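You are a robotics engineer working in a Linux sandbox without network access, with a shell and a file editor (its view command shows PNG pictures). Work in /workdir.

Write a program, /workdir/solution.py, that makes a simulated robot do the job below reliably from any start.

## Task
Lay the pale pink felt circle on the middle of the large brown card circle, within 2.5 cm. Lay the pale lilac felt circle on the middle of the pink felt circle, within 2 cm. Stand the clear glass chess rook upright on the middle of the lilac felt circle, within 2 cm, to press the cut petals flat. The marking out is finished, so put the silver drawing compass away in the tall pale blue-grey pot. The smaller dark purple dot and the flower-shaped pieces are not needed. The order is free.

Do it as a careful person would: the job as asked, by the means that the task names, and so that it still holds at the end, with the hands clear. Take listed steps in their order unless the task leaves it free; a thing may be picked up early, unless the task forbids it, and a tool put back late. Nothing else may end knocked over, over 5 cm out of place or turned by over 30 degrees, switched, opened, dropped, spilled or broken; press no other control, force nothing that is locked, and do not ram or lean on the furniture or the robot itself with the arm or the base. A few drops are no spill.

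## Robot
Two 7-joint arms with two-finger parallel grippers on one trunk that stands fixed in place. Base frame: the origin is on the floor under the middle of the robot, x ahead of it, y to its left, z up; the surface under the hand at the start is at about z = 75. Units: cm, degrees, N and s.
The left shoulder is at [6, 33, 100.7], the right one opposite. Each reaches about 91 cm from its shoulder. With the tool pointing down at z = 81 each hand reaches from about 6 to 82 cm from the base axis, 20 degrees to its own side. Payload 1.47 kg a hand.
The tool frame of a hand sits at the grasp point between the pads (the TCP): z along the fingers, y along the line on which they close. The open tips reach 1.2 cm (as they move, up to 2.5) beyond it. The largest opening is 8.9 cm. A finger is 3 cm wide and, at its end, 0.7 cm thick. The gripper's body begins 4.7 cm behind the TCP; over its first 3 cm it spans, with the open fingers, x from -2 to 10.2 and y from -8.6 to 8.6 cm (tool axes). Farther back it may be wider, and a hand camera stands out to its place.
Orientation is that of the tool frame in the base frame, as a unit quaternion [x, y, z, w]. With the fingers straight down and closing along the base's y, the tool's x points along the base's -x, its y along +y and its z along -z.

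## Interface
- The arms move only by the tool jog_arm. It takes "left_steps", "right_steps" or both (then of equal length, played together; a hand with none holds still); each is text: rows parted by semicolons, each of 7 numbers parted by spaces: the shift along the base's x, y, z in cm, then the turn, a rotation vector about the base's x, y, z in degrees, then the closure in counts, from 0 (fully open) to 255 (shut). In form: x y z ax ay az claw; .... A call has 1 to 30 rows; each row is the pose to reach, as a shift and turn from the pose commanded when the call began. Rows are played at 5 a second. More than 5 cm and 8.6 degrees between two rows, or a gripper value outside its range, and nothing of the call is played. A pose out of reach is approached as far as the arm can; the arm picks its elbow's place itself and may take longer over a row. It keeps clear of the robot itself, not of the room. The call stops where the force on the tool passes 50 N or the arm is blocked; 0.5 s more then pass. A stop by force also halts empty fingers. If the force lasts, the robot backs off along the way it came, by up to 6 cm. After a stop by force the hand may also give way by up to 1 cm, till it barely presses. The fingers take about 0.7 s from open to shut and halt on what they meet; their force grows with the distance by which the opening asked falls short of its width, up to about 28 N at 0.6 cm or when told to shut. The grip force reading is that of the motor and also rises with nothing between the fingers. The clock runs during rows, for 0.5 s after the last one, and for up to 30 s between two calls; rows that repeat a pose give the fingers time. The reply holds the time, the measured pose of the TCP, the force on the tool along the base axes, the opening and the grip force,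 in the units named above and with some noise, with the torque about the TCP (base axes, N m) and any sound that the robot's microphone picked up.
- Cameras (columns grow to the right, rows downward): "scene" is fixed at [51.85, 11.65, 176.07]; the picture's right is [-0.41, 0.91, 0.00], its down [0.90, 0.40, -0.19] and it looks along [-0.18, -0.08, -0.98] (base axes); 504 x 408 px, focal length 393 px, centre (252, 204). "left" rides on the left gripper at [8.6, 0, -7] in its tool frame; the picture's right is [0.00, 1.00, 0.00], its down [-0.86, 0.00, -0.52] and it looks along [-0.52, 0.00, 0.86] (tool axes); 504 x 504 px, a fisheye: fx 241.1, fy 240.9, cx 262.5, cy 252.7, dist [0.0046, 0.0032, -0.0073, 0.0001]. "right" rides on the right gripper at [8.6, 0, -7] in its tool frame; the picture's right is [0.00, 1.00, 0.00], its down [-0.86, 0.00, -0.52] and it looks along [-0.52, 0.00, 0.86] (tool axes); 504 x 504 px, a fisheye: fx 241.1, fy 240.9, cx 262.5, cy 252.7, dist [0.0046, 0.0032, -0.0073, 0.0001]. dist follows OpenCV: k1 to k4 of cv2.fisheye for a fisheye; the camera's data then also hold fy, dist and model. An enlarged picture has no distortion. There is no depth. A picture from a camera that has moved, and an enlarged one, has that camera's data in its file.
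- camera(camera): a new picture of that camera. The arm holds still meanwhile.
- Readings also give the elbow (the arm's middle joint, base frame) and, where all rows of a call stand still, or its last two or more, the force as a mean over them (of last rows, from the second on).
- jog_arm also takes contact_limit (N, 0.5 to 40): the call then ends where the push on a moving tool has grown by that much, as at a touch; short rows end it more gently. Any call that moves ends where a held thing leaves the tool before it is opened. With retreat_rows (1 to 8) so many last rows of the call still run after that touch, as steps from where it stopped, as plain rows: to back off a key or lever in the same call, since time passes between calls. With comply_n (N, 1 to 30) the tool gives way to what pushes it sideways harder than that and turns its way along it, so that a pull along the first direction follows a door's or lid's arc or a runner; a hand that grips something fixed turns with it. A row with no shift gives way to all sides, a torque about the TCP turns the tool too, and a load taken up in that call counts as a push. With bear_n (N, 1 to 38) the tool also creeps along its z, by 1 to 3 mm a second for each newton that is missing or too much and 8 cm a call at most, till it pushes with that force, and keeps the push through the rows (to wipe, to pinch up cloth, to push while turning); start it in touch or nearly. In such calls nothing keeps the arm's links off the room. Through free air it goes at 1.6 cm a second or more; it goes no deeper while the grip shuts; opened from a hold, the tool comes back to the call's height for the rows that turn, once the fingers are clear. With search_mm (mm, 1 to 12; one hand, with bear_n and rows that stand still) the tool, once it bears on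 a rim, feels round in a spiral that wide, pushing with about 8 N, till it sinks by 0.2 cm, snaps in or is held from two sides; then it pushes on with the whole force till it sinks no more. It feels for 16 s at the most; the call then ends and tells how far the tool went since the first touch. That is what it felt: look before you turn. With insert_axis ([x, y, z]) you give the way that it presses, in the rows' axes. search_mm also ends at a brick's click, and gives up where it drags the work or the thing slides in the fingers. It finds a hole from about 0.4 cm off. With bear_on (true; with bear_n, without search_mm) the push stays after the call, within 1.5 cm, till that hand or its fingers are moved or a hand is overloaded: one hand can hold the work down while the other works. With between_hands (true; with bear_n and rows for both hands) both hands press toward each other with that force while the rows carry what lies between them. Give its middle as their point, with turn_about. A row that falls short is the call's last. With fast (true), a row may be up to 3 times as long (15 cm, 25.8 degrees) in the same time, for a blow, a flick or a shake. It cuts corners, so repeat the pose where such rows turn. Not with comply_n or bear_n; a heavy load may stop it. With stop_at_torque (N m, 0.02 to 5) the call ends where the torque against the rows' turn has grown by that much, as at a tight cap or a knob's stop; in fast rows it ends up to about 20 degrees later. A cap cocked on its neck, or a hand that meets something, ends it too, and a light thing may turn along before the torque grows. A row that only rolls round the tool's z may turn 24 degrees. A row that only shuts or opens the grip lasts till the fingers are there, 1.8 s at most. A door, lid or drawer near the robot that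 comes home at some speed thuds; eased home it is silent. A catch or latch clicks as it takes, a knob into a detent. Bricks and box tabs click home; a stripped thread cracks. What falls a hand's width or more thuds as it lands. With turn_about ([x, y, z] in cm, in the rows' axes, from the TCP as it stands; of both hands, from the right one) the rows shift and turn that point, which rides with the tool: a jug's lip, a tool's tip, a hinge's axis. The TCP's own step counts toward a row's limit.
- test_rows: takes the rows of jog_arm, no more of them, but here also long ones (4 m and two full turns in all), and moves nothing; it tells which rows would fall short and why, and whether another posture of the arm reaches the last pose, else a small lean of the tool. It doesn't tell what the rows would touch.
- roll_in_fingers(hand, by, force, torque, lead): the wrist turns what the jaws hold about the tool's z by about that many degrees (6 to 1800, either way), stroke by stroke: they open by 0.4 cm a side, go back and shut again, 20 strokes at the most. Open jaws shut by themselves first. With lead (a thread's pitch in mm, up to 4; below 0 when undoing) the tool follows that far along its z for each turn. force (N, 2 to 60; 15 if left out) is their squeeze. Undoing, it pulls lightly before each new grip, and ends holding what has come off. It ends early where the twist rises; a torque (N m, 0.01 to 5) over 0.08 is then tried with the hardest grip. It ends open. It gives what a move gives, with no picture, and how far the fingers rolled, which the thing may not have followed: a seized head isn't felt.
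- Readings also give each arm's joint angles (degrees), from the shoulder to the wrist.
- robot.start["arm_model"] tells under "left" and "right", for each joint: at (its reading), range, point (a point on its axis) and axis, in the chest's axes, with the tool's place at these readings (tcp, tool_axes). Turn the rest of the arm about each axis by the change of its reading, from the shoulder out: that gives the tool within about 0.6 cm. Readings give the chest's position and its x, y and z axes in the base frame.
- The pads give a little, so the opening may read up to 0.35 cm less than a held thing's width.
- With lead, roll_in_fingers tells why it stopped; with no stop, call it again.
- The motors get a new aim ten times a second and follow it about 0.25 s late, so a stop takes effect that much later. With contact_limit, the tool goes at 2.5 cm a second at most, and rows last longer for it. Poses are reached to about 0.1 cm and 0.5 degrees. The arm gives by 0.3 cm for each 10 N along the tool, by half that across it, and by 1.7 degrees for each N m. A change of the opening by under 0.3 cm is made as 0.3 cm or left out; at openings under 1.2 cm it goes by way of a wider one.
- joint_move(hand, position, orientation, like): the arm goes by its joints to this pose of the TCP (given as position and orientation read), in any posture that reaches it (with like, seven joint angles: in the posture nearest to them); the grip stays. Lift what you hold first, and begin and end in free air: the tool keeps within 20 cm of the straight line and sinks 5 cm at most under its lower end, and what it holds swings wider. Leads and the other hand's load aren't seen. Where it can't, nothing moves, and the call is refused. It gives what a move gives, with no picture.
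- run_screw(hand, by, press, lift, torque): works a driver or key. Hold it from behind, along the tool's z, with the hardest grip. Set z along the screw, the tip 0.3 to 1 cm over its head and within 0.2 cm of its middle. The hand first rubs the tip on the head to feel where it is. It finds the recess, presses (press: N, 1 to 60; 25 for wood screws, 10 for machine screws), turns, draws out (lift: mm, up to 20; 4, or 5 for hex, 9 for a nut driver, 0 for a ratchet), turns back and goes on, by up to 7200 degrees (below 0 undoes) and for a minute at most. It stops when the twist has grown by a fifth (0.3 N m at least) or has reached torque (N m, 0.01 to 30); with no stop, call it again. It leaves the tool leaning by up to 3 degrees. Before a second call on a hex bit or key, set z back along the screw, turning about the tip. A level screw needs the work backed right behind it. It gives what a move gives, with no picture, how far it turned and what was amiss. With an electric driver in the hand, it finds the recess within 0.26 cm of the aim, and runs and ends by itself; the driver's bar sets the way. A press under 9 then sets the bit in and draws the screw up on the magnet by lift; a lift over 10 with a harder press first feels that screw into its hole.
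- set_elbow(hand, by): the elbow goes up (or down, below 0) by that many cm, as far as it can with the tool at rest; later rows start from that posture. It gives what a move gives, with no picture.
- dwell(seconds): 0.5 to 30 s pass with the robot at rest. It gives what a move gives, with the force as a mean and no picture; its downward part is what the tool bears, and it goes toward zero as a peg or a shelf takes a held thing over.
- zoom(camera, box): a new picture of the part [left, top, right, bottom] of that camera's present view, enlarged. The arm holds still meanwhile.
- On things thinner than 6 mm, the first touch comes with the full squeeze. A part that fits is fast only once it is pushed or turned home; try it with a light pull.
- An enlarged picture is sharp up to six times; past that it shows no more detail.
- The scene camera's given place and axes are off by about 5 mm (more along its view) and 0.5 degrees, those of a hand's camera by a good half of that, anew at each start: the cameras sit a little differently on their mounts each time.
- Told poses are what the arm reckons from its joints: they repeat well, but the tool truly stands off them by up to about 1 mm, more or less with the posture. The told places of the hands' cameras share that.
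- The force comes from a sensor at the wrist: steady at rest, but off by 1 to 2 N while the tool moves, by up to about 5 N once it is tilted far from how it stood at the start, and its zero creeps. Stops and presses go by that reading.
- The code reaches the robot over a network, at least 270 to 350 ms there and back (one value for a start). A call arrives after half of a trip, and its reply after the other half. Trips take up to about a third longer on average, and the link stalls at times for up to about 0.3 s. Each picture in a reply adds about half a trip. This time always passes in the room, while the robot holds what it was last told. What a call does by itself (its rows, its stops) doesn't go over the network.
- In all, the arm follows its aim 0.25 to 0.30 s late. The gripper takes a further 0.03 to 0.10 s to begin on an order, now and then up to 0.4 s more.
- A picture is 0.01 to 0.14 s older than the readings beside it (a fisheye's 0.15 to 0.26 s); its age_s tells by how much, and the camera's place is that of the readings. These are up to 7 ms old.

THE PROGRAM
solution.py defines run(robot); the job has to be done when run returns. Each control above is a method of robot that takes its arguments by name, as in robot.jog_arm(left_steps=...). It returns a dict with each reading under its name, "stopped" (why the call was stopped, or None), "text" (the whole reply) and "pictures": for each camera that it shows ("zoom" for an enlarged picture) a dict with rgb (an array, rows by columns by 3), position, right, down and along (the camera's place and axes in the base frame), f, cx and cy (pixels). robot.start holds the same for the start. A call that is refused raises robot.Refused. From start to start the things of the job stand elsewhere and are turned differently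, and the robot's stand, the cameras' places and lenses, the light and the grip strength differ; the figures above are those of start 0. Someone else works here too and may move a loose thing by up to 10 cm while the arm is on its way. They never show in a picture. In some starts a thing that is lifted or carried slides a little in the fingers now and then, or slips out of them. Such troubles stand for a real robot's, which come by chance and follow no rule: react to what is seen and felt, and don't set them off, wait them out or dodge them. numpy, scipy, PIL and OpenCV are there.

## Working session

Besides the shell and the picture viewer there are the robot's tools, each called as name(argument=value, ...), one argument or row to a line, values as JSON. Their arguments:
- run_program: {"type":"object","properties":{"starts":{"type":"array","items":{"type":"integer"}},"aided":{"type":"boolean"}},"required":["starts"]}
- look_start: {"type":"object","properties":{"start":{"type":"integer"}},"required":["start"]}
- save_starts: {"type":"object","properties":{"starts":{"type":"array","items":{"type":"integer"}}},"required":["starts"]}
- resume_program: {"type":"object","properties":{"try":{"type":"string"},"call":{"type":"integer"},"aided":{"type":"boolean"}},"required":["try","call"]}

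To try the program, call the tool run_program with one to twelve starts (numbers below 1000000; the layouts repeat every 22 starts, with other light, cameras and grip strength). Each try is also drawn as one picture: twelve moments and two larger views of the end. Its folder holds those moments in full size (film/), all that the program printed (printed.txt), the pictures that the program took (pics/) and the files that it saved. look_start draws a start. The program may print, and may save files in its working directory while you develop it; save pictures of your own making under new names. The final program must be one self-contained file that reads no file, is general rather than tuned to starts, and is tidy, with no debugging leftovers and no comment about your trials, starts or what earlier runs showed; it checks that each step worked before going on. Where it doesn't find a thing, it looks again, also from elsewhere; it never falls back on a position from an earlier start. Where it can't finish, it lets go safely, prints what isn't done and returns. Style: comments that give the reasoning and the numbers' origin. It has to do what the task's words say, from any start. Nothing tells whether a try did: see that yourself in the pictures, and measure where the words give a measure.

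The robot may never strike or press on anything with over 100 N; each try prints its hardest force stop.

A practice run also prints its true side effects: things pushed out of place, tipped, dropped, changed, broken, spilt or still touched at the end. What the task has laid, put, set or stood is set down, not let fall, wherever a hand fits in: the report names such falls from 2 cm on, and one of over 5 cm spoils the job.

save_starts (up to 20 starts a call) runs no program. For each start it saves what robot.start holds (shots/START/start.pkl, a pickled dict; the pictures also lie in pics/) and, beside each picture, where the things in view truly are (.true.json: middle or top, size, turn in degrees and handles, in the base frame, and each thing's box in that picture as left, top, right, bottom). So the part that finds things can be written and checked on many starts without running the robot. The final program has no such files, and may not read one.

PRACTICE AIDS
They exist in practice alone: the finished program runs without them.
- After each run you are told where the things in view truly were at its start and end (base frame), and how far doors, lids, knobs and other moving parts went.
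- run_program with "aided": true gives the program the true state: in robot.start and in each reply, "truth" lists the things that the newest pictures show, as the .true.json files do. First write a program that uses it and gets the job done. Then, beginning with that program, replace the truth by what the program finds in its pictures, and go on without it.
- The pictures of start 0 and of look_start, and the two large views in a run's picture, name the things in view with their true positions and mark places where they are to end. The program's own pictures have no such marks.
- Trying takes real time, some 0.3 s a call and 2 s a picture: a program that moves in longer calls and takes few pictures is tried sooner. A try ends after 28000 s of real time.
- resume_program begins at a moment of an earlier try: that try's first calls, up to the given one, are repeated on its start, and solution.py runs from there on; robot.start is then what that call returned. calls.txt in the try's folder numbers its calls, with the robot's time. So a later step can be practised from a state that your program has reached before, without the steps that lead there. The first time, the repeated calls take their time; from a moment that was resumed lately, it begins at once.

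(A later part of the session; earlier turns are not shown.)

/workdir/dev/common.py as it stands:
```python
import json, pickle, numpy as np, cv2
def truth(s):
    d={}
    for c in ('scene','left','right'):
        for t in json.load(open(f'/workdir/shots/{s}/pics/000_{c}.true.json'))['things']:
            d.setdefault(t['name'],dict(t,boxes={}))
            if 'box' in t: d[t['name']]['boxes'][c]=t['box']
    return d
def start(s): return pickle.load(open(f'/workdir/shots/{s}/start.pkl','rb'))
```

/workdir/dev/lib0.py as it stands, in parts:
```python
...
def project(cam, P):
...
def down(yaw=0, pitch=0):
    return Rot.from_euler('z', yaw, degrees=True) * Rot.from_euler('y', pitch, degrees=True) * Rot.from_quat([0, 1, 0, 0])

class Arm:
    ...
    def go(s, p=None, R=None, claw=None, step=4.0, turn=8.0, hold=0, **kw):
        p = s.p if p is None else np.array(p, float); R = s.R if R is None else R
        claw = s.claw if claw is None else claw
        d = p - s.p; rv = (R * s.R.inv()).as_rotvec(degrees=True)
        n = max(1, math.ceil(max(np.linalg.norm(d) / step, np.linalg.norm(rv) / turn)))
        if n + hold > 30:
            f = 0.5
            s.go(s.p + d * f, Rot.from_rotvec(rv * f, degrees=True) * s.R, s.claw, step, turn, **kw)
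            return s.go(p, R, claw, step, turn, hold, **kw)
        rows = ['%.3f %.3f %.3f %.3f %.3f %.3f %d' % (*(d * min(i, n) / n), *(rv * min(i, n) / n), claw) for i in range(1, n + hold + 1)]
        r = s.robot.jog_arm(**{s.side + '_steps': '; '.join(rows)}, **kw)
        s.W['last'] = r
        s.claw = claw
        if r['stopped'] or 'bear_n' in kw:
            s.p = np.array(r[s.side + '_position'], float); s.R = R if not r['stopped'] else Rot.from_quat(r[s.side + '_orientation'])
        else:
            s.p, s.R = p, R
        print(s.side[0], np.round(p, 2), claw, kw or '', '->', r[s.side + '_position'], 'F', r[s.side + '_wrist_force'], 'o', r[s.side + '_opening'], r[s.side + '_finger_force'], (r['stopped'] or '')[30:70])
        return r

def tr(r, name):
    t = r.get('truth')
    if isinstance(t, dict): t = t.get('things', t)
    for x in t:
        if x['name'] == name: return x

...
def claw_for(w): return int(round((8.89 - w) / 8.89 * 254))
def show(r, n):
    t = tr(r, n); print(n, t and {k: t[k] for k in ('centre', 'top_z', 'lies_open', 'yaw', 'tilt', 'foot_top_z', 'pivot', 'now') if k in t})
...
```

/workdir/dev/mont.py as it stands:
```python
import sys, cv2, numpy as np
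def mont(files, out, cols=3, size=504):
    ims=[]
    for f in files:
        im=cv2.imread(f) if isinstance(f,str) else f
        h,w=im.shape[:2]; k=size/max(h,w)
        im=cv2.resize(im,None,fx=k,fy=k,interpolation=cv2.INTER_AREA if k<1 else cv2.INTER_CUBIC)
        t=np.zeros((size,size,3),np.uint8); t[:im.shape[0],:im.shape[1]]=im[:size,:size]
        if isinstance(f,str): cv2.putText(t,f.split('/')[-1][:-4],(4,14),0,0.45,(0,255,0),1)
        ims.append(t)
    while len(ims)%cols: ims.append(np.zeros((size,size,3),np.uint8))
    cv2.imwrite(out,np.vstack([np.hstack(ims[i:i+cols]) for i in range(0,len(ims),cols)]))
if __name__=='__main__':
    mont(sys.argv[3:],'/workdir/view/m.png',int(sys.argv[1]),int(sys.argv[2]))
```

View /workdir/view/m.png

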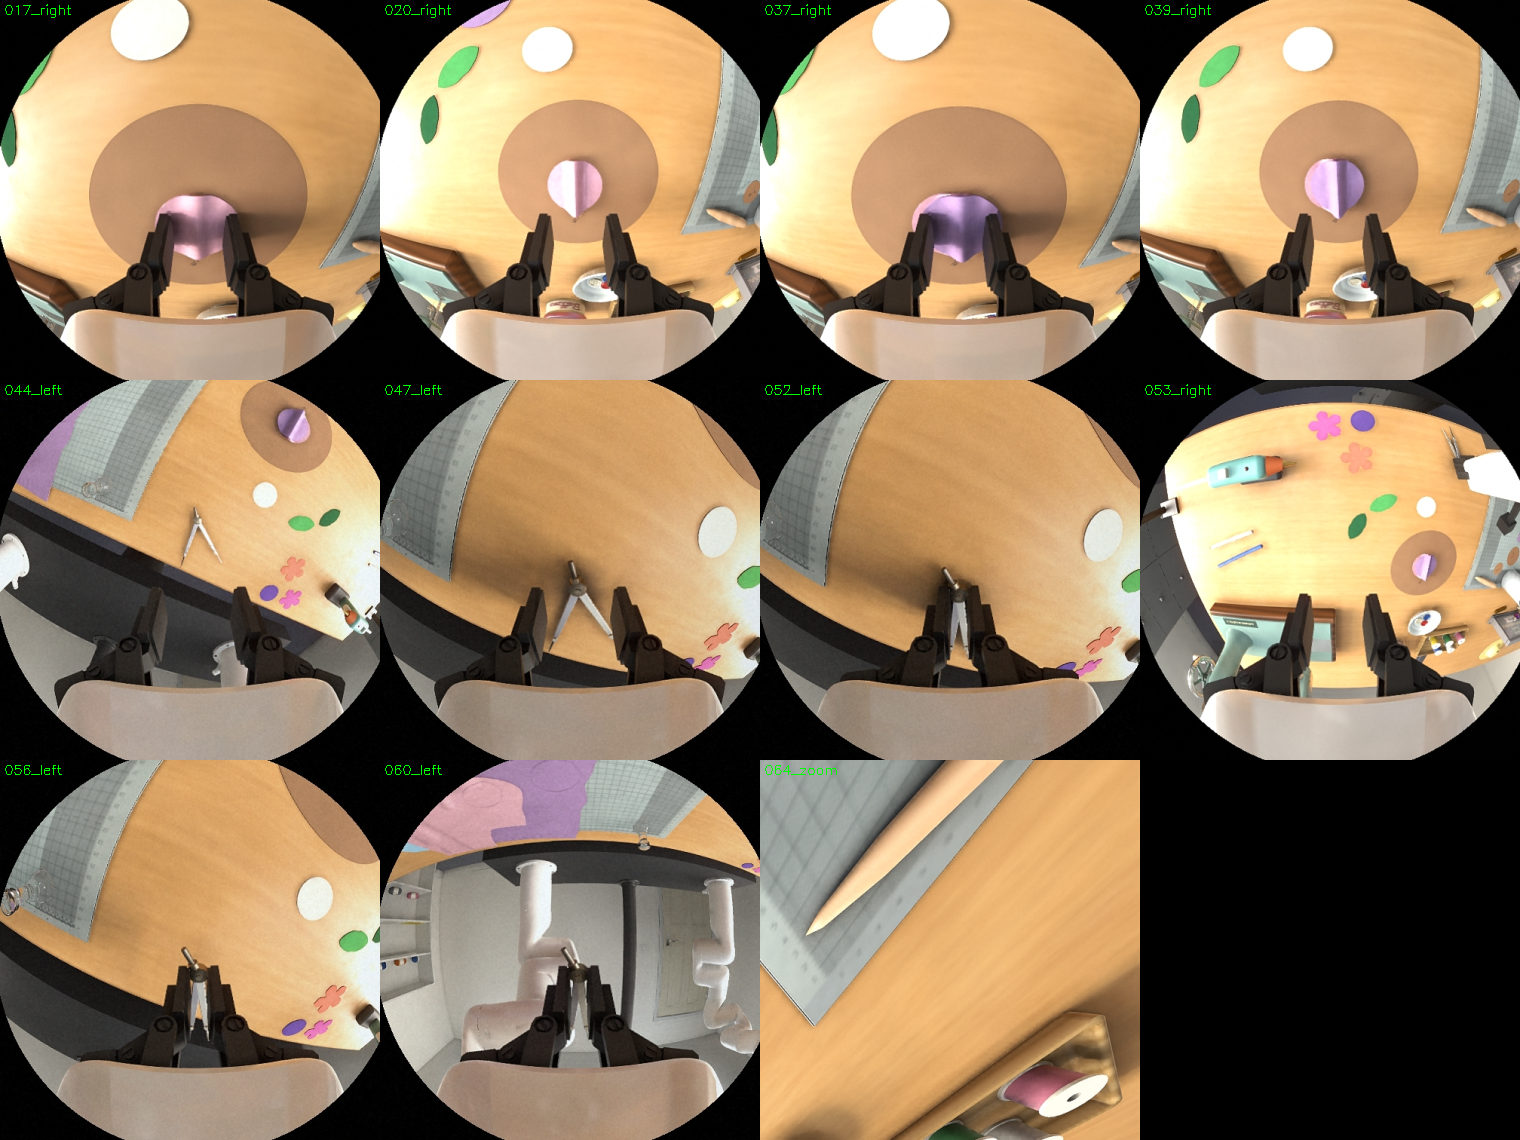

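```bash
cd /workdir; cat >> dev/lib0.py <<'E'
def claws(robot, A, cs, **kw):
    r = robot.jog_arm(**{A.side + '_steps': '; '.join('0 0 0 0 0 0 %d' % c for c in cs)}, **kw)
    s = A.side
    print('claws', r[s + '_position'], r[s + '_wrist_force'], r[s + '_opening'], r[s + '_finger_force'], r['stopped'])
    A.claw = int(cs[-1]); A.p = np.array(r[s + '_position'])
    return r
E
sed -i "s/        print(s.side\[0\], np.round/        if s.W.get('v'): print(s.side[0], np.round/" dev/lib0.py
cat dev/lib0.py > solution.py; cat >> solution.py <<'E'

def felt(robot, R, name, dst, w, F, wend, yaw=0):
    c = robot.camera(camera='right')
    pink = np.array(tr(c, name)['centre'])
    print('==', name, w, F, wend)
    R.go([pink[0], pink[1], 82], down(yaw), claw=claw_for(w))
    R.go([pink[0], pink[1], 78.6])
    r = R.go([pink[0], pink[1], 76], step=0.15, contact_limit=2)
    r = R.go(hold=2, bear_n=F)
    ce = claw_for(wend) if wend else 255
    claws(robot, R, list(np.linspace(claw_for(w), ce, 6)) + [ce, ce], bear_n=F)
    r = R.go(R.p + [0, 0, 3], step=1)
    R.go([dst[0], dst[1], R.p[2]])
    show(robot.camera(camera='right'), name)
    R.go([dst[0], dst[1], 78.6])
    r = R.go([dst[0], dst[1], 76], step=0.15, contact_limit=2)
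    r = R.go(hold=2, bear_n=F)
    claws(robot, R, list(np.linspace(ce, claw_for(w + 0.5), 8)) + [claw_for(w + 0.5)] * 2, bear_n=F)
    R.go(R.p + [0, 0, 6])
    c = robot.camera(camera='right')
    show(c, name)
def pat(robot, R, name, F, yaw=0):
    c = robot.camera(camera='right')
    p = np.array(tr(c, name)['centre'])
    R.go([p[0], p[1], 80], down(yaw), claw=250)
    R.go([p[0], p[1], 76], step=0.15, contact_limit=2)
    r = R.go(hold=8, bear_n=F); print('pat', F, r['right_position'], r['right_wrist_force'])
    R.go(R.p + [0, 0, 6], claw=100)
    show(robot.camera(camera='right'), name)
def run(robot):
    W = {}
    L, R = Arm(robot, 'left', W), Arm(robot, 'right', W)
    S = robot.start
    card = np.array(tr(S, 'large card circle')['centre'])
    L.go([40, 30, 105])
    felt(robot, R, 'pink felt circle', card, 4.0, 3, 1.6)
    felt(robot, R, 'pink felt circle', card + [0, 3, 0], 4.0, 3, 1.0)
    felt(robot, R, 'pink felt circle', card, 4.0, 3, 0.6)
    pat(robot, R, 'pink felt circle', 5)
    R.go([40, -15, 90])
    felt(robot, R, 'lilac felt circle', card, 3.0, 3, 0)
    pat(robot, R, 'lilac felt circle', 5)
    pat(robot, R, 'lilac felt circle', 12)
    robot.dwell(seconds=10)
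    c = robot.camera(camera='right'); show(c, 'lilac felt circle'); show(c, 'pink felt circle')
E
```

```text
(no output)
```

run_program(
  starts=[0],
  aided=true,
)

```text
start 0: the program ran to its end; ended at 145 s after 82 calls; force stops 0; side effects: none; picture: runs/009_start0/film.png
truly, at the start (base frame, cm): pink felt circle middle [35.0, -12.5, 75.1], its own corners [[32.9, -10.4, 75.1], [32.9, -14.6, 75.1], [37.1, -14.6, 75.1], [37.1, -10.4, 75.1]], 100% lying open; large card circle middle [54.0, -11.0, 75.0], its own corners [[48.3, -5.3, 75.0], [48.3, -16.7, 75.0], [59.7, -16.7, 75.0], [59.7, -5.3, 75.0]], 100% lying open; lilac felt circle middle [35.0, -19.5, 75.1], its own corners [[32.9, -17.4, 75.1], [32.9, -21.6, 75.1], [37.1, -21.6, 75.1], [37.1, -17.4, 75.1]], 100% lying open; glass chess rook middle [31.6, 9.1, 77.8], turned -78.0 degrees; drawing compass middle [29.3, -6.6, 75.4], turned 3.0 degrees; pencil pot middle [57.9, 21.5, 79.8], turned 170.0 degrees; small white felt dot middle [41.5, -13.5, 75.1], its own corners [[40.1, -12.1, 75.1], [40.1, -14.9, 75.1], [42.9, -14.9, 75.1], [42.9, -12.1, 75.1]], 100% lying open; light felt leaf middle [41.5, -22.0, 75.1], its own corners [[40.2, -19.5, 75.1], [40.8, -23.4, 75.1], [42.8, -24.5, 75.1], [42.2, -20.6, 75.1]], 100% lying open; dark felt leaf middle [46.2, -26.6, 75.1], its own corners [[43.5, -25.2, 75.1], [44.6, -27.3, 75.1], [48.5, -27.8, 75.1], [47.4, -25.7, 75.1]], 100% lying open; compass leg middle [30.6, -10.0, 75.3], turned to 48.1 degrees (shut 8.0, open 90.0); coral felt flower middle [33.8, -26.8, 75.1], its own corners [[32.1, -24.5, 75.1], [31.0, -27.7, 75.1], [36.6, -27.7, 75.1], [35.5, -24.5, 75.1]], 100% lying open; glue gun switch middle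 [35.0, -43.0, 87.6], slid to 0.0 (shut 0.0, open 1.2); glue gun trigger middle [35.0, -41.2, 82.1], slid to -0.0 (shut 0.0, open 1.2); small purple felt dot middle [27.0, -26.0, 75.1], its own corners [[25.6, -24.6, 75.1], [25.6, -27.4, 75.1], [28.4, -27.4, 75.1], [28.4, -24.6, 75.1]], 100% lying open; cordless glue gun middle [35.0, -40.9, 81.1], turned -90.0 degrees; pink felt flower middle [28.0, -32.0, 75.1], its own corners [[26.3, -29.7, 75.1], [25.2, -32.9, 75.1], [30.8, -32.9, 75.1], [29.7, -29.7, 75.1]], 100% lying open
truly, at the end (base frame, cm): pink felt circle middle [53.9, -11.6, 75.4], its own corners [[51.7, -9.8, 75.2], [52.0, -13.8, 75.2], [56.2, -13.4, 75.2], [55.9, -9.4, 75.2]], 100% lying open; large card circle middle [54.2, -15.5, 75.0], its own corners [[48.2, -10.1, 75.0], [48.8, -21.5, 75.0], [60.2, -21.0, 75.0], [59.6, -9.5, 75.0]], 100% lying open; lilac felt circle middle [54.0, -11.4, 75.8], its own corners [[51.8, -9.5, 75.9], [51.9, -13.4, 75.8], [56.1, -13.4, 75.8], [56.0, -9.4, 75.8]], 100% lying open; glass chess rook middle [31.6, 9.1, 77.8], turned -78.0 degrees; drawing compass middle [29.3, -6.6, 75.4], turned 3.0 degrees; pencil pot middle [57.9, 21.5, 79.8], turned 170.0 degrees; small white felt dot middle [41.5, -13.5, 75.1], its own corners [[40.1, -12.1, 75.1], [40.1, -14.9, 75.1], [42.9, -14.9, 75.1], [42.9, -12.1, 75.1]], 100% lying open; button middle [69.3, -6.3, 75.9], turned -30.0 degrees; light felt leaf middle [41.5, -22.0, 75.1], its own corners [[40.2, -19.5, 75.1], [40.8, -23.4, 75.1], [42.8, -24.5, 75.1], [42.2, -20.6, 75.1]], 100% lying open; button middle [70.5, -8.4, 75.9], turned -90.0 degrees; button dish middle [70.5, -7.0, 76.2], turned -90.0 degrees; dark felt leaf middle [46.2, -26.6, 75.1], its own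 corners [[43.5, -25.2, 75.1], [44.6, -27.3, 75.1], [48.5, -27.8, 75.1], [47.4, -25.7, 75.1]], 100% lying open; button middle [71.7, -6.3, 75.9], turned -60.0 degrees; wooden stuffing stick middle [58.5, 10.3, 75.9], turned -108.0 degrees; compass leg middle [30.6, -10.0, 75.3], turned to 48.1 degrees (shut 8.0, open 90.0); small card circle middle [54.6, 13.9, 75.3], its own corners [[53.2, 15.3, 75.3], [53.2, 12.5, 75.3], [55.9, 12.5, 75.3], [55.9, 15.3, 75.3]], 100% lying open
truly, parts that move: compass leg turns from 8 (shut) to 90 (open) degrees: 48.1 at the start, 48.1 to 48.1 on the way, 48.1 at the end; glue gun switch slides from 0 (shut) to 12 (open) mm: 0 at the start, 0 to 0 on the way, 0 at the end; glue gun trigger slides from 0 (shut) to 12 (open) mm: -0 at the start, -0 to -0 on the way, -0 at the end
== pink felt circle 4.0 3 1.6
claws [35.01, -12.45, 77.67] [0.7, -0.2, 2.6] 1.44 0.3 None
pink felt circle {'centre': [54.0, -11.0, 78.4], 'top_z': 79.7, 'lies_open': 0.46}
claws [54.02, -11.02, 77.54] [-0.5, 0.0, 2.8] 4.51 0.6 None
pink felt circle {'centre': [53.9, -11.4, 75.8], 'top_z': 76.7, 'lies_open': 0.96}
== pink felt circle 4.0 3 1.0
claws [53.89, -11.43, 77.72] [0.1, -0.6, 3.1] 0.77 0.9 None
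pink felt circle {'centre': [54.1, -8.2, 78.7], 'top_z': 80.1, 'lies_open': 0.33}
claws [54.01, -7.99, 77.55] [-0.9, -0.3, 4.4] 4.51 0.6 None
pink felt circle {'centre': [54.0, -9.0, 76.2], 'top_z': 77.4, 'lies_open': 0.7}
== pink felt circle 4.0 3 0.6
claws [53.88, -8.97, 77.61] [-0.7, -0.1, 3.3] 0.66 0.0 None
pink felt circle {'centre': [54.0, -11.1, 79.5], 'top_z': 81.2, 'lies_open': 0.19}
claws [54.0, -11.05, 77.45] [-0.4, -0.4, 2.6] 4.48 0.0 None
pink felt circle {'centre': [54.0, -11.5, 76.4], 'top_z': 77.8, 'lies_open': 0.64}
pat 5 [54.07, -11.45, 77.68] [-0.7, -0.2, 5.1]
pink felt circle {'centre': [54.0, -11.1, 75.5], 'top_z': 76.2, 'lies_open': 1.0}
== lilac felt circle 3.0 3 0
claws [34.99, -19.53, 77.65] [-0.1, -0.3, 2.9] 0.28 27.7 None
lilac felt circle {'centre': [54.0, -10.9, 77.9], 'top_z': 79.3, 'lies_open': 0.42}
claws [53.96, -10.97, 77.8] [-0.8, -0.4, 4.2] 3.53 0.0 None
lilac felt circle {'centre': [54.0, -11.1, 75.8], 'top_z': 76.7, 'lies_open': 0.93}
pat 5 [54.03, -11.13, 77.78] [0.3, -0.3, 4.1]
lilac felt circle {'centre': [54.0, -11.5, 75.8], 'top_z': 76.2, 'lies_open': 1.0}
pat 12 [54.03, -11.49, 77.73] [-4.2, -2.3, 13.4]
lilac felt circle {'centre': [54.0, -11.4, 75.8], 'top_z': 76.1, 'lies_open': 1.0}
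lilac felt circle {'centre': [54.0, -11.4, 75.8], 'top_z': 76.1, 'lies_open': 1.0}
pink felt circle {'centre': [53.9, -11.6, 75.4], 'top_z': 75.8, 'lies_open': 1.0}
```

```bash
cd /workdir; python3 - <<'E'
import glob,cv2,sys
sys.path.insert(0,'dev')
from mont import mont
fs=sorted(f for f in glob.glob('runs/009_start0/pics/*_right.png'))[1:]
print([f[-13:] for f in fs])
ims=[]
for f in fs:
    im=cv2.imread(f)[90:390,110:410].copy(); cv2.putText(im,f[-13:-10],(4,14),0,0.5,(0,0,255),1); ims.append(im)
mont(ims,'view/m.png',6,256)
E
```

```text
['002_right.png', '012_right.png', '020_right.png', '021_right.png', '031_right.png', '039_right.png', '040_right.png', '050_right.png', '058_right.png', '059_right.png', '065_right.png', '068_right.png', '078_right.png', '086_right.png', '087_right.png', '093_right.png', '094_right.png', '101_right.png', '104_right.png']
```

View /workdir/view/m.png

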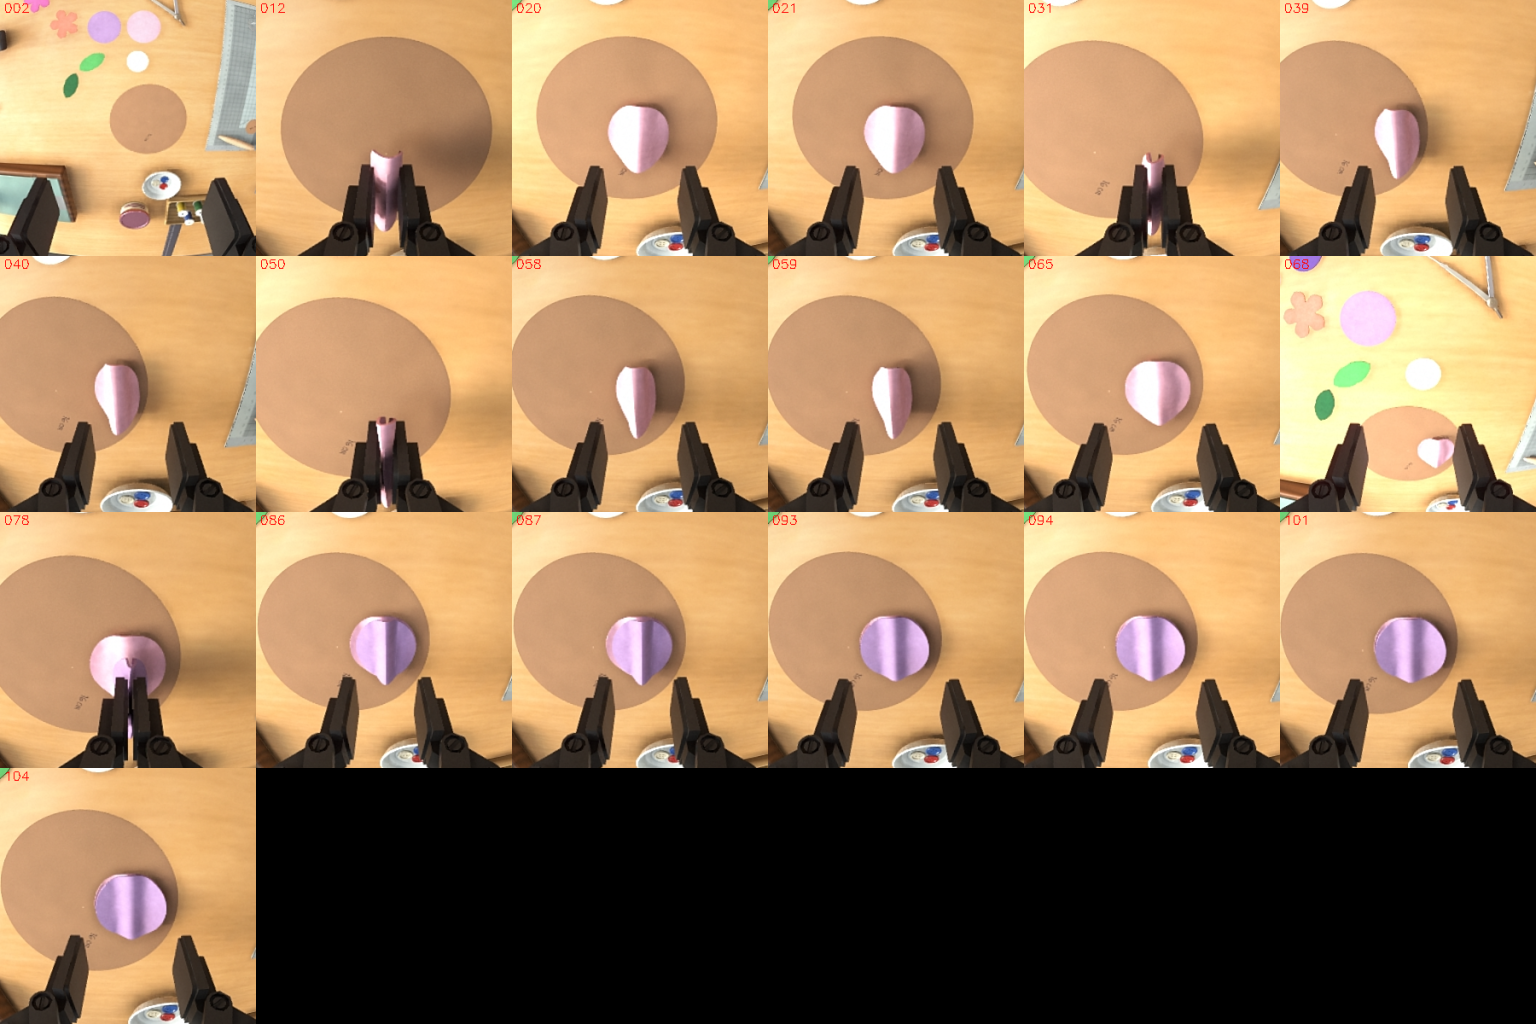

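```bash
cd /workdir; cat >> dev/common.py <<'E'
def loadpic(f):
    c=json.load(open(f[:-4]+'.json'))
    c={k:(np.array(v) if isinstance(v,list) else v) for k,v in c.items()}
    c['rgb']=cv2.imread(f)[:,:,::-1].copy()
    return c
E
cd dev; python3 - <<'E'
from common import *
from lib0 import project
def rect(c,ctr,half,z,res):
    n=int(2*half*res); g=(np.arange(n)-n/2)/res
    X,Y=np.meshgrid(ctr[0]+g,ctr[1]+g,indexing='ij')
    uv=project(c,np.dstack([X,Y,np.full_like(X,z)])).astype(np.float32)
    return cv2.remap(c['rgb'][:,:,::-1],uv[...,0],uv[...,1],cv2.INTER_CUBIC)
a=rect(loadpic('../runs/004_start0/pics/015_zoom.png'),(29,-9),7,75.5,50)
for k in range(0,700,50):
    a[k,::4]=0; a[::4,k]=0
c=loadpic('../runs/004_start0/pics/003_zoom.png')
b=cv2.resize(c['rgb'][255:405,110:260,::-1],(700,700),interpolation=cv2.INTER_CUBIC)
for r,z in ((1.43,75.3),(1.0,80.2),(0.55,78)):
    t=np.linspace(0,2*np.pi,40)
    uv=project(c,np.stack([31.6+r*np.cos(t),9.1+r*np.sin(t),z+0*t],-1))
    for u,v in uv: cv2.circle(b,(int((u-110+.5)*700/150),int((v-255+.5)*700/150)),2,(0,0,255),-1)
cv2.imwrite('../view/m.png',np.hstack([a,b]))
E
```

```text
(no output)
```

View /workdir/view/m.png

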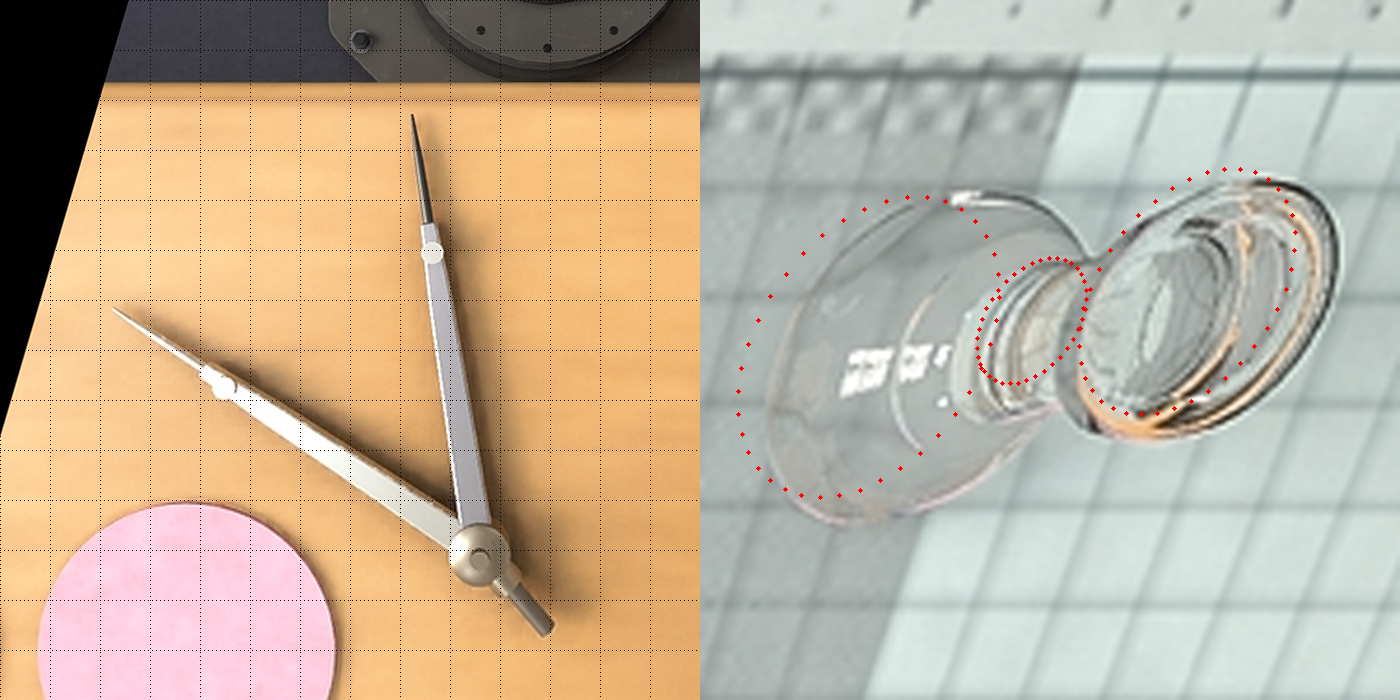

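```bash
cd /workdir; cat > dev/aided1.py <<'E'
import math, pickle, json
import numpy as np, cv2
from scipy.spatial.transform import Rotation as Rot
TABLE = 75.0
def project(cam, P):
    d = np.asarray(P, float) - cam['position']
    x, y, z = d @ cam['right'], d @ cam['down'], d @ cam['along']
    if cam.get('model') == 'fisheye':
        r = np.hypot(x, y) + 1e-9
        th = np.arctan2(r, z); k = cam['dist']; t2 = th * th
        s = th * (1 + t2 * (k[0] + t2 * (k[1] + t2 * (k[2] + t2 * k[3])))) / r
        return np.stack([cam['cx'] + cam['f'] * x * s, cam['cy'] + cam['fy'] * y * s], -1)
    return np.stack([cam['cx'] + cam['f'] * x / z, cam['cy'] + cam.get('fy', cam['f']) * y / z], -1)
def attitude(yaw, pitch=0):
    return Rot.from_euler('ZY', [yaw, pitch], degrees=True) * Rot.from_quat([0, 1, 0, 0])
def unit(a): return np.array([math.cos(math.radians(a)), math.sin(math.radians(a))])
def counts(w): return int(np.clip(round(255 * (1 - w / 8.9)), 0, 255))
LOG = []; T = {}
def note(r, tag):
    for t in r['truth']: T[t['name']] = t
    LOG.append({'tag': tag, 'truth': {t['name']: t for t in r['truth']}, 'r': {k: v for k, v in r.items() if k.startswith(('left', 'right'))}})
    json.dump(LOG, open('log.json', 'w'))
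def where(n): return np.array(T[n]['centre'])
def show(n):
    t = T[n]; print('  ', n, {k: t[k] for k in ('centre', 'top_z', 'lies_open', 'yaw', 'tilt', 'foot_top_z', 'pivot', 'now') if k in t})
class Hand:
    def __init__(s, robot, side):
        s.robot, s.side, s.r = robot, side, robot.start
        s.yaw = s.pitch = 0; s.claw = 0
    def __getitem__(s, k): return np.array(s.r[s.side + '_' + k])
    def jog(s, rows, **kw):
        s.r = s.robot.jog_arm(**{s.side + '_steps': '; '.join('%.3f %.3f %.3f %.3f %.3f %.3f %d' % tuple(r) for r in rows)}, **kw)
        if s.r['stopped'] and 'contact_limit' not in kw: print('STOP', s.r['stopped'])
        if 'out of reach' in s.r['text']: print([l for l in s.r['text'].split('\n') if 'out of reach' in l])
    def move(s, p, yaw=None, pitch=None, w=None, step=4.0, **kw):
        p = np.array(p, float); yaw = s.yaw if yaw is None else yaw; pitch = s.pitch if pitch is None else pitch
        if w is not None: s.claw = counts(w)
        p0, y0, t0 = s['position'], s.yaw, s.pitch
        n = max(1, math.ceil(max(np.linalg.norm(p - p0) / step, math.hypot(yaw - y0, pitch - t0) / 7.5)))
        for a in range(0, n, 22):
            b, R = s['position'], Rot.from_quat(s['orientation']).inv()
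            fs = np.arange(a + 1, min(n, a + 22) + 1) / n
            s.jog([[*(p0 + f * (p - p0) - b), *(attitude(y0 + f * (yaw - y0), t0 + f * (pitch - t0)) * R).as_rotvec(degrees=True), s.claw] for f in fs], **kw)
            if s.r['stopped']: break
        s.yaw, s.pitch = yaw, pitch
    def fingers(s, w, n=6, **kw):
        c = counts(w)
        s.jog([[0] * 6 + [k] for k in list(np.linspace(s.claw, c, n + 1)[1:]) + [c, c]], **kw); s.claw = c
    def touch(s, depth, limit=2):
        s.move(s['position'] - [0, 0, depth], step=0.15, contact_limit=limit)
    def look(s, tag):
        r = s.robot.camera(camera=s.side); note(r, tag); s.pic = r['pictures'][s.side]; return s.pic
    def zoom(s, P, half, tag):
        P = np.array(P, float)
        uv = project(s.pic, P + half * np.array([[1, 0, 0], [-1, 0, 0], [0, 1, 0], [0, -1, 0]]))
        lo, hi = np.clip(uv.min(0), 0, 504), np.clip(uv.max(0), 0, 504)
        note(s.robot.zoom(camera=s.side, box=[int(v) for v in (*lo, *hi)]), tag)
    def over(s, xy, height, yaw=None, back=0):
        yaw = s.yaw if yaw is None else yaw
        s.move([*(np.array(xy[:2]) + (8.6 - back) * unit(yaw)), TABLE + height - 7], yaw, 0)
    def state(s, tag): print(tag, s['position'], 'F', s['wrist_force'], 'o', s['opening'], s['finger_force'], 'J7', s['joint angles'][6], 'elb', s['elbow'], (s.r['stopped'] or '')[30:70])

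def felt(R, name, dst, yaw, w):
    p = where(name)
    R.move([p[0], p[1], 90], yaw, w=w); R.look('felt_hover'); p = where(name)
    R.move([p[0], p[1], 79]); R.look('felt_low')
    R.touch(3); R.fingers(w, 1, bear_n=3); R.fingers(0, bear_n=3); R.state('pinched')
    R.move(R['position'] + [0, 0, 3.5], step=1); R.look('felt_held')
    d = where(dst)
    R.move([d[0], d[1], 81.2], step=3); R.look('felt_over'); R.state('over')
    R.move([d[0], d[1], 78.8]); R.touch(3); R.state('down')
    R.fingers(0, 1, bear_n=3); R.fingers(w, bear_n=3)
    R.move(R['position'] + [0, 0, 10]); R.look('felt_laid'); show(name)
    p = where(name)
    R.move([p[0], p[1], 80], w=0.2); R.touch(4); R.fingers(0.2, 4, bear_n=5); R.state('pat')
    R.move(R['position'] + [0, 0, 10]); R.fingers(6, 1); R.look('felt_patted'); show(name); show('large card circle')

def run(robot):
    rng = np.random.default_rng(int(robot.start['left_position'][0] * 100))
    note(robot.start, 'start')
    L, R = Hand(robot, 'left'), Hand(robot, 'right')
    L.move([32, 42, 108], 45); L.look('park'); L.state('park')
    R.move([42, -18, 108], -45); R.look('survey')
    note(robot.camera(camera='scene'), 'scene')
    for k in range(2):
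        c = where('glass chess rook')[:2] + rng.uniform(-9, 9, 2)
        R.over(c, 30); R.look('rook_tile_full'); R.zoom([*c, TABLE], 12, 'rook_tile')
    c = where('glass chess rook')[:2]
    R.over(c + rng.uniform(-1, 1, 2), 22); R.look('rook_near_full'); R.zoom([*c, TABLE + 2], 5, 'rook_near')
    c = where('drawing compass')[:2] + rng.uniform(-4, 4, 2)
    R.over(c, 30); R.look('compass_tile_full'); R.zoom([*c, TABLE], 12, 'compass_tile')
    R.move([32, -38, 108], -45); R.state('park')
    pot = where('pencil pot')
    L.over(pot, 32, 160); L.look('pot_full'); L.zoom([pot[0], pot[1], 84], 7, 'pot'); L.state('pot')
    piv = np.array(T['compass leg']['pivot'] if 'compass leg' in T else [*(where('drawing compass')[:2] + 3.5 * unit(T['drawing compass']['yaw'])), 75.4])
    head = T['drawing compass']['yaw'] + 29.3
    g = piv[:2] - 0.8 * unit(head)
    az = math.degrees(math.atan2(g[1] - 33, g[0] - 6))
    rel = (head + 180 - az + 14) % 360 - 14
    yaw = az + np.clip(rel, 3, 330); print('rel', rel)
    L.move([*g, 95], yaw, w=4.6); L.look('compass_hover_full'); L.zoom([*(piv[:2] - 3.5 * unit(head)), 75.4], 8, 'compass_hover')
    L.move([*g, 79]); L.look('compass_low'); L.touch(3); L.state('touch')
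    L.move(L['position'] + [0, 0, 0.2]); L.fingers(0, 10); L.state('grip')
    L.move(L['position'] + [0, 0, 3], step=1); L.look('compass_held'); show('drawing compass')
    aim = math.degrees(math.atan2(pot[1] - 33, pot[0] - 6)); e = unit(aim)
    L.move(L['position'] + [0, 0, 8])
    L.move([*(pot[:2] - 18 * e), 94], aim + 180)
    B = 25
    A = attitude(aim + 180, 90 - B)
    edge = np.array([*(pot[:2] + 0.8 * e), 84.3 + 0.3 - 1.5])
    tcp = edge - A.apply([-1.5, 0, 2.15]); up = A.apply([1, 0, 0])
    L.move(tcp + 7 * up + [0, 0, 2], pitch=90 - B); L.look('over_pot'); L.state('over pot'); show('drawing compass')
    R.move([48, -8, 97], -90, -35); R.look('side_full'); R.zoom([pot[0], pot[1], 88], 9, 'side')
    L.move(tcp + 7 * up, step=1); L.move(tcp, step=0.4, contact_limit=2); L.state('in pot')
    R.look('side_full'); R.zoom([pot[0], pot[1], 86], 9, 'side'); show('drawing compass')
    L.fingers(2.0, 3); L.move(tcp + [0, 0, 2] - A.apply([0, 0, 6]), step=1)
    L.move([*(pot[:2] - 8.6 * -e * -1), 102], pitch=0); L.over(pot, 32); L.look('pot_after_full'); L.zoom([pot[0], pot[1], 84], 7, 'pot_after'); show('drawing compass'); show('pencil pot')
    L.move([32, 42, 108], 45)
    R.move([42, -18, 100], -45, 0); R.look('survey')
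    v = int(rng.integers(4)); w = (3.0, 2.0)[v % 2]; print('variant', w, v // 2)
    felt(R, 'pink felt circle', 'large card circle', -45 - 90 * (v // 2), w)
    felt(R, 'lilac felt circle', 'pink felt circle', -45, w)
    p = where('glass chess rook')
    R.move([p[0], p[1], 90], w=6); R.look('rook_hover_full'); R.zoom([p[0], p[1], 77], 5, 'rook_hover'); p = where('glass chess rook')
    R.move([p[0], p[1], 80.6], step=2); R.look('rook_low'); R.fingers(0); R.state('rook')
    R.move([p[0], p[1], 82.6], step=0.7); R.look('rook_held')
    d = where('lilac felt circle')
    R.move([d[0], d[1], 82.6], step=2); R.look('rook_over'); R.touch(4); R.state('down'); R.fingers(0, 3, bear_n=4); R.state('pressed'); R.fingers(5)
    R.move(R['position'] + [0, 0, 10], step=2); R.look('rook_set_full'); R.zoom([d[0], d[1], 77], 6, 'rook_set')
    for n in ('glass chess rook', 'lilac felt circle', 'pink felt circle', 'large card circle'): show(n)
    R.move([42, -18, 100])
E
cp dev/aided1.py solution.py
```

```text
(no output)
```

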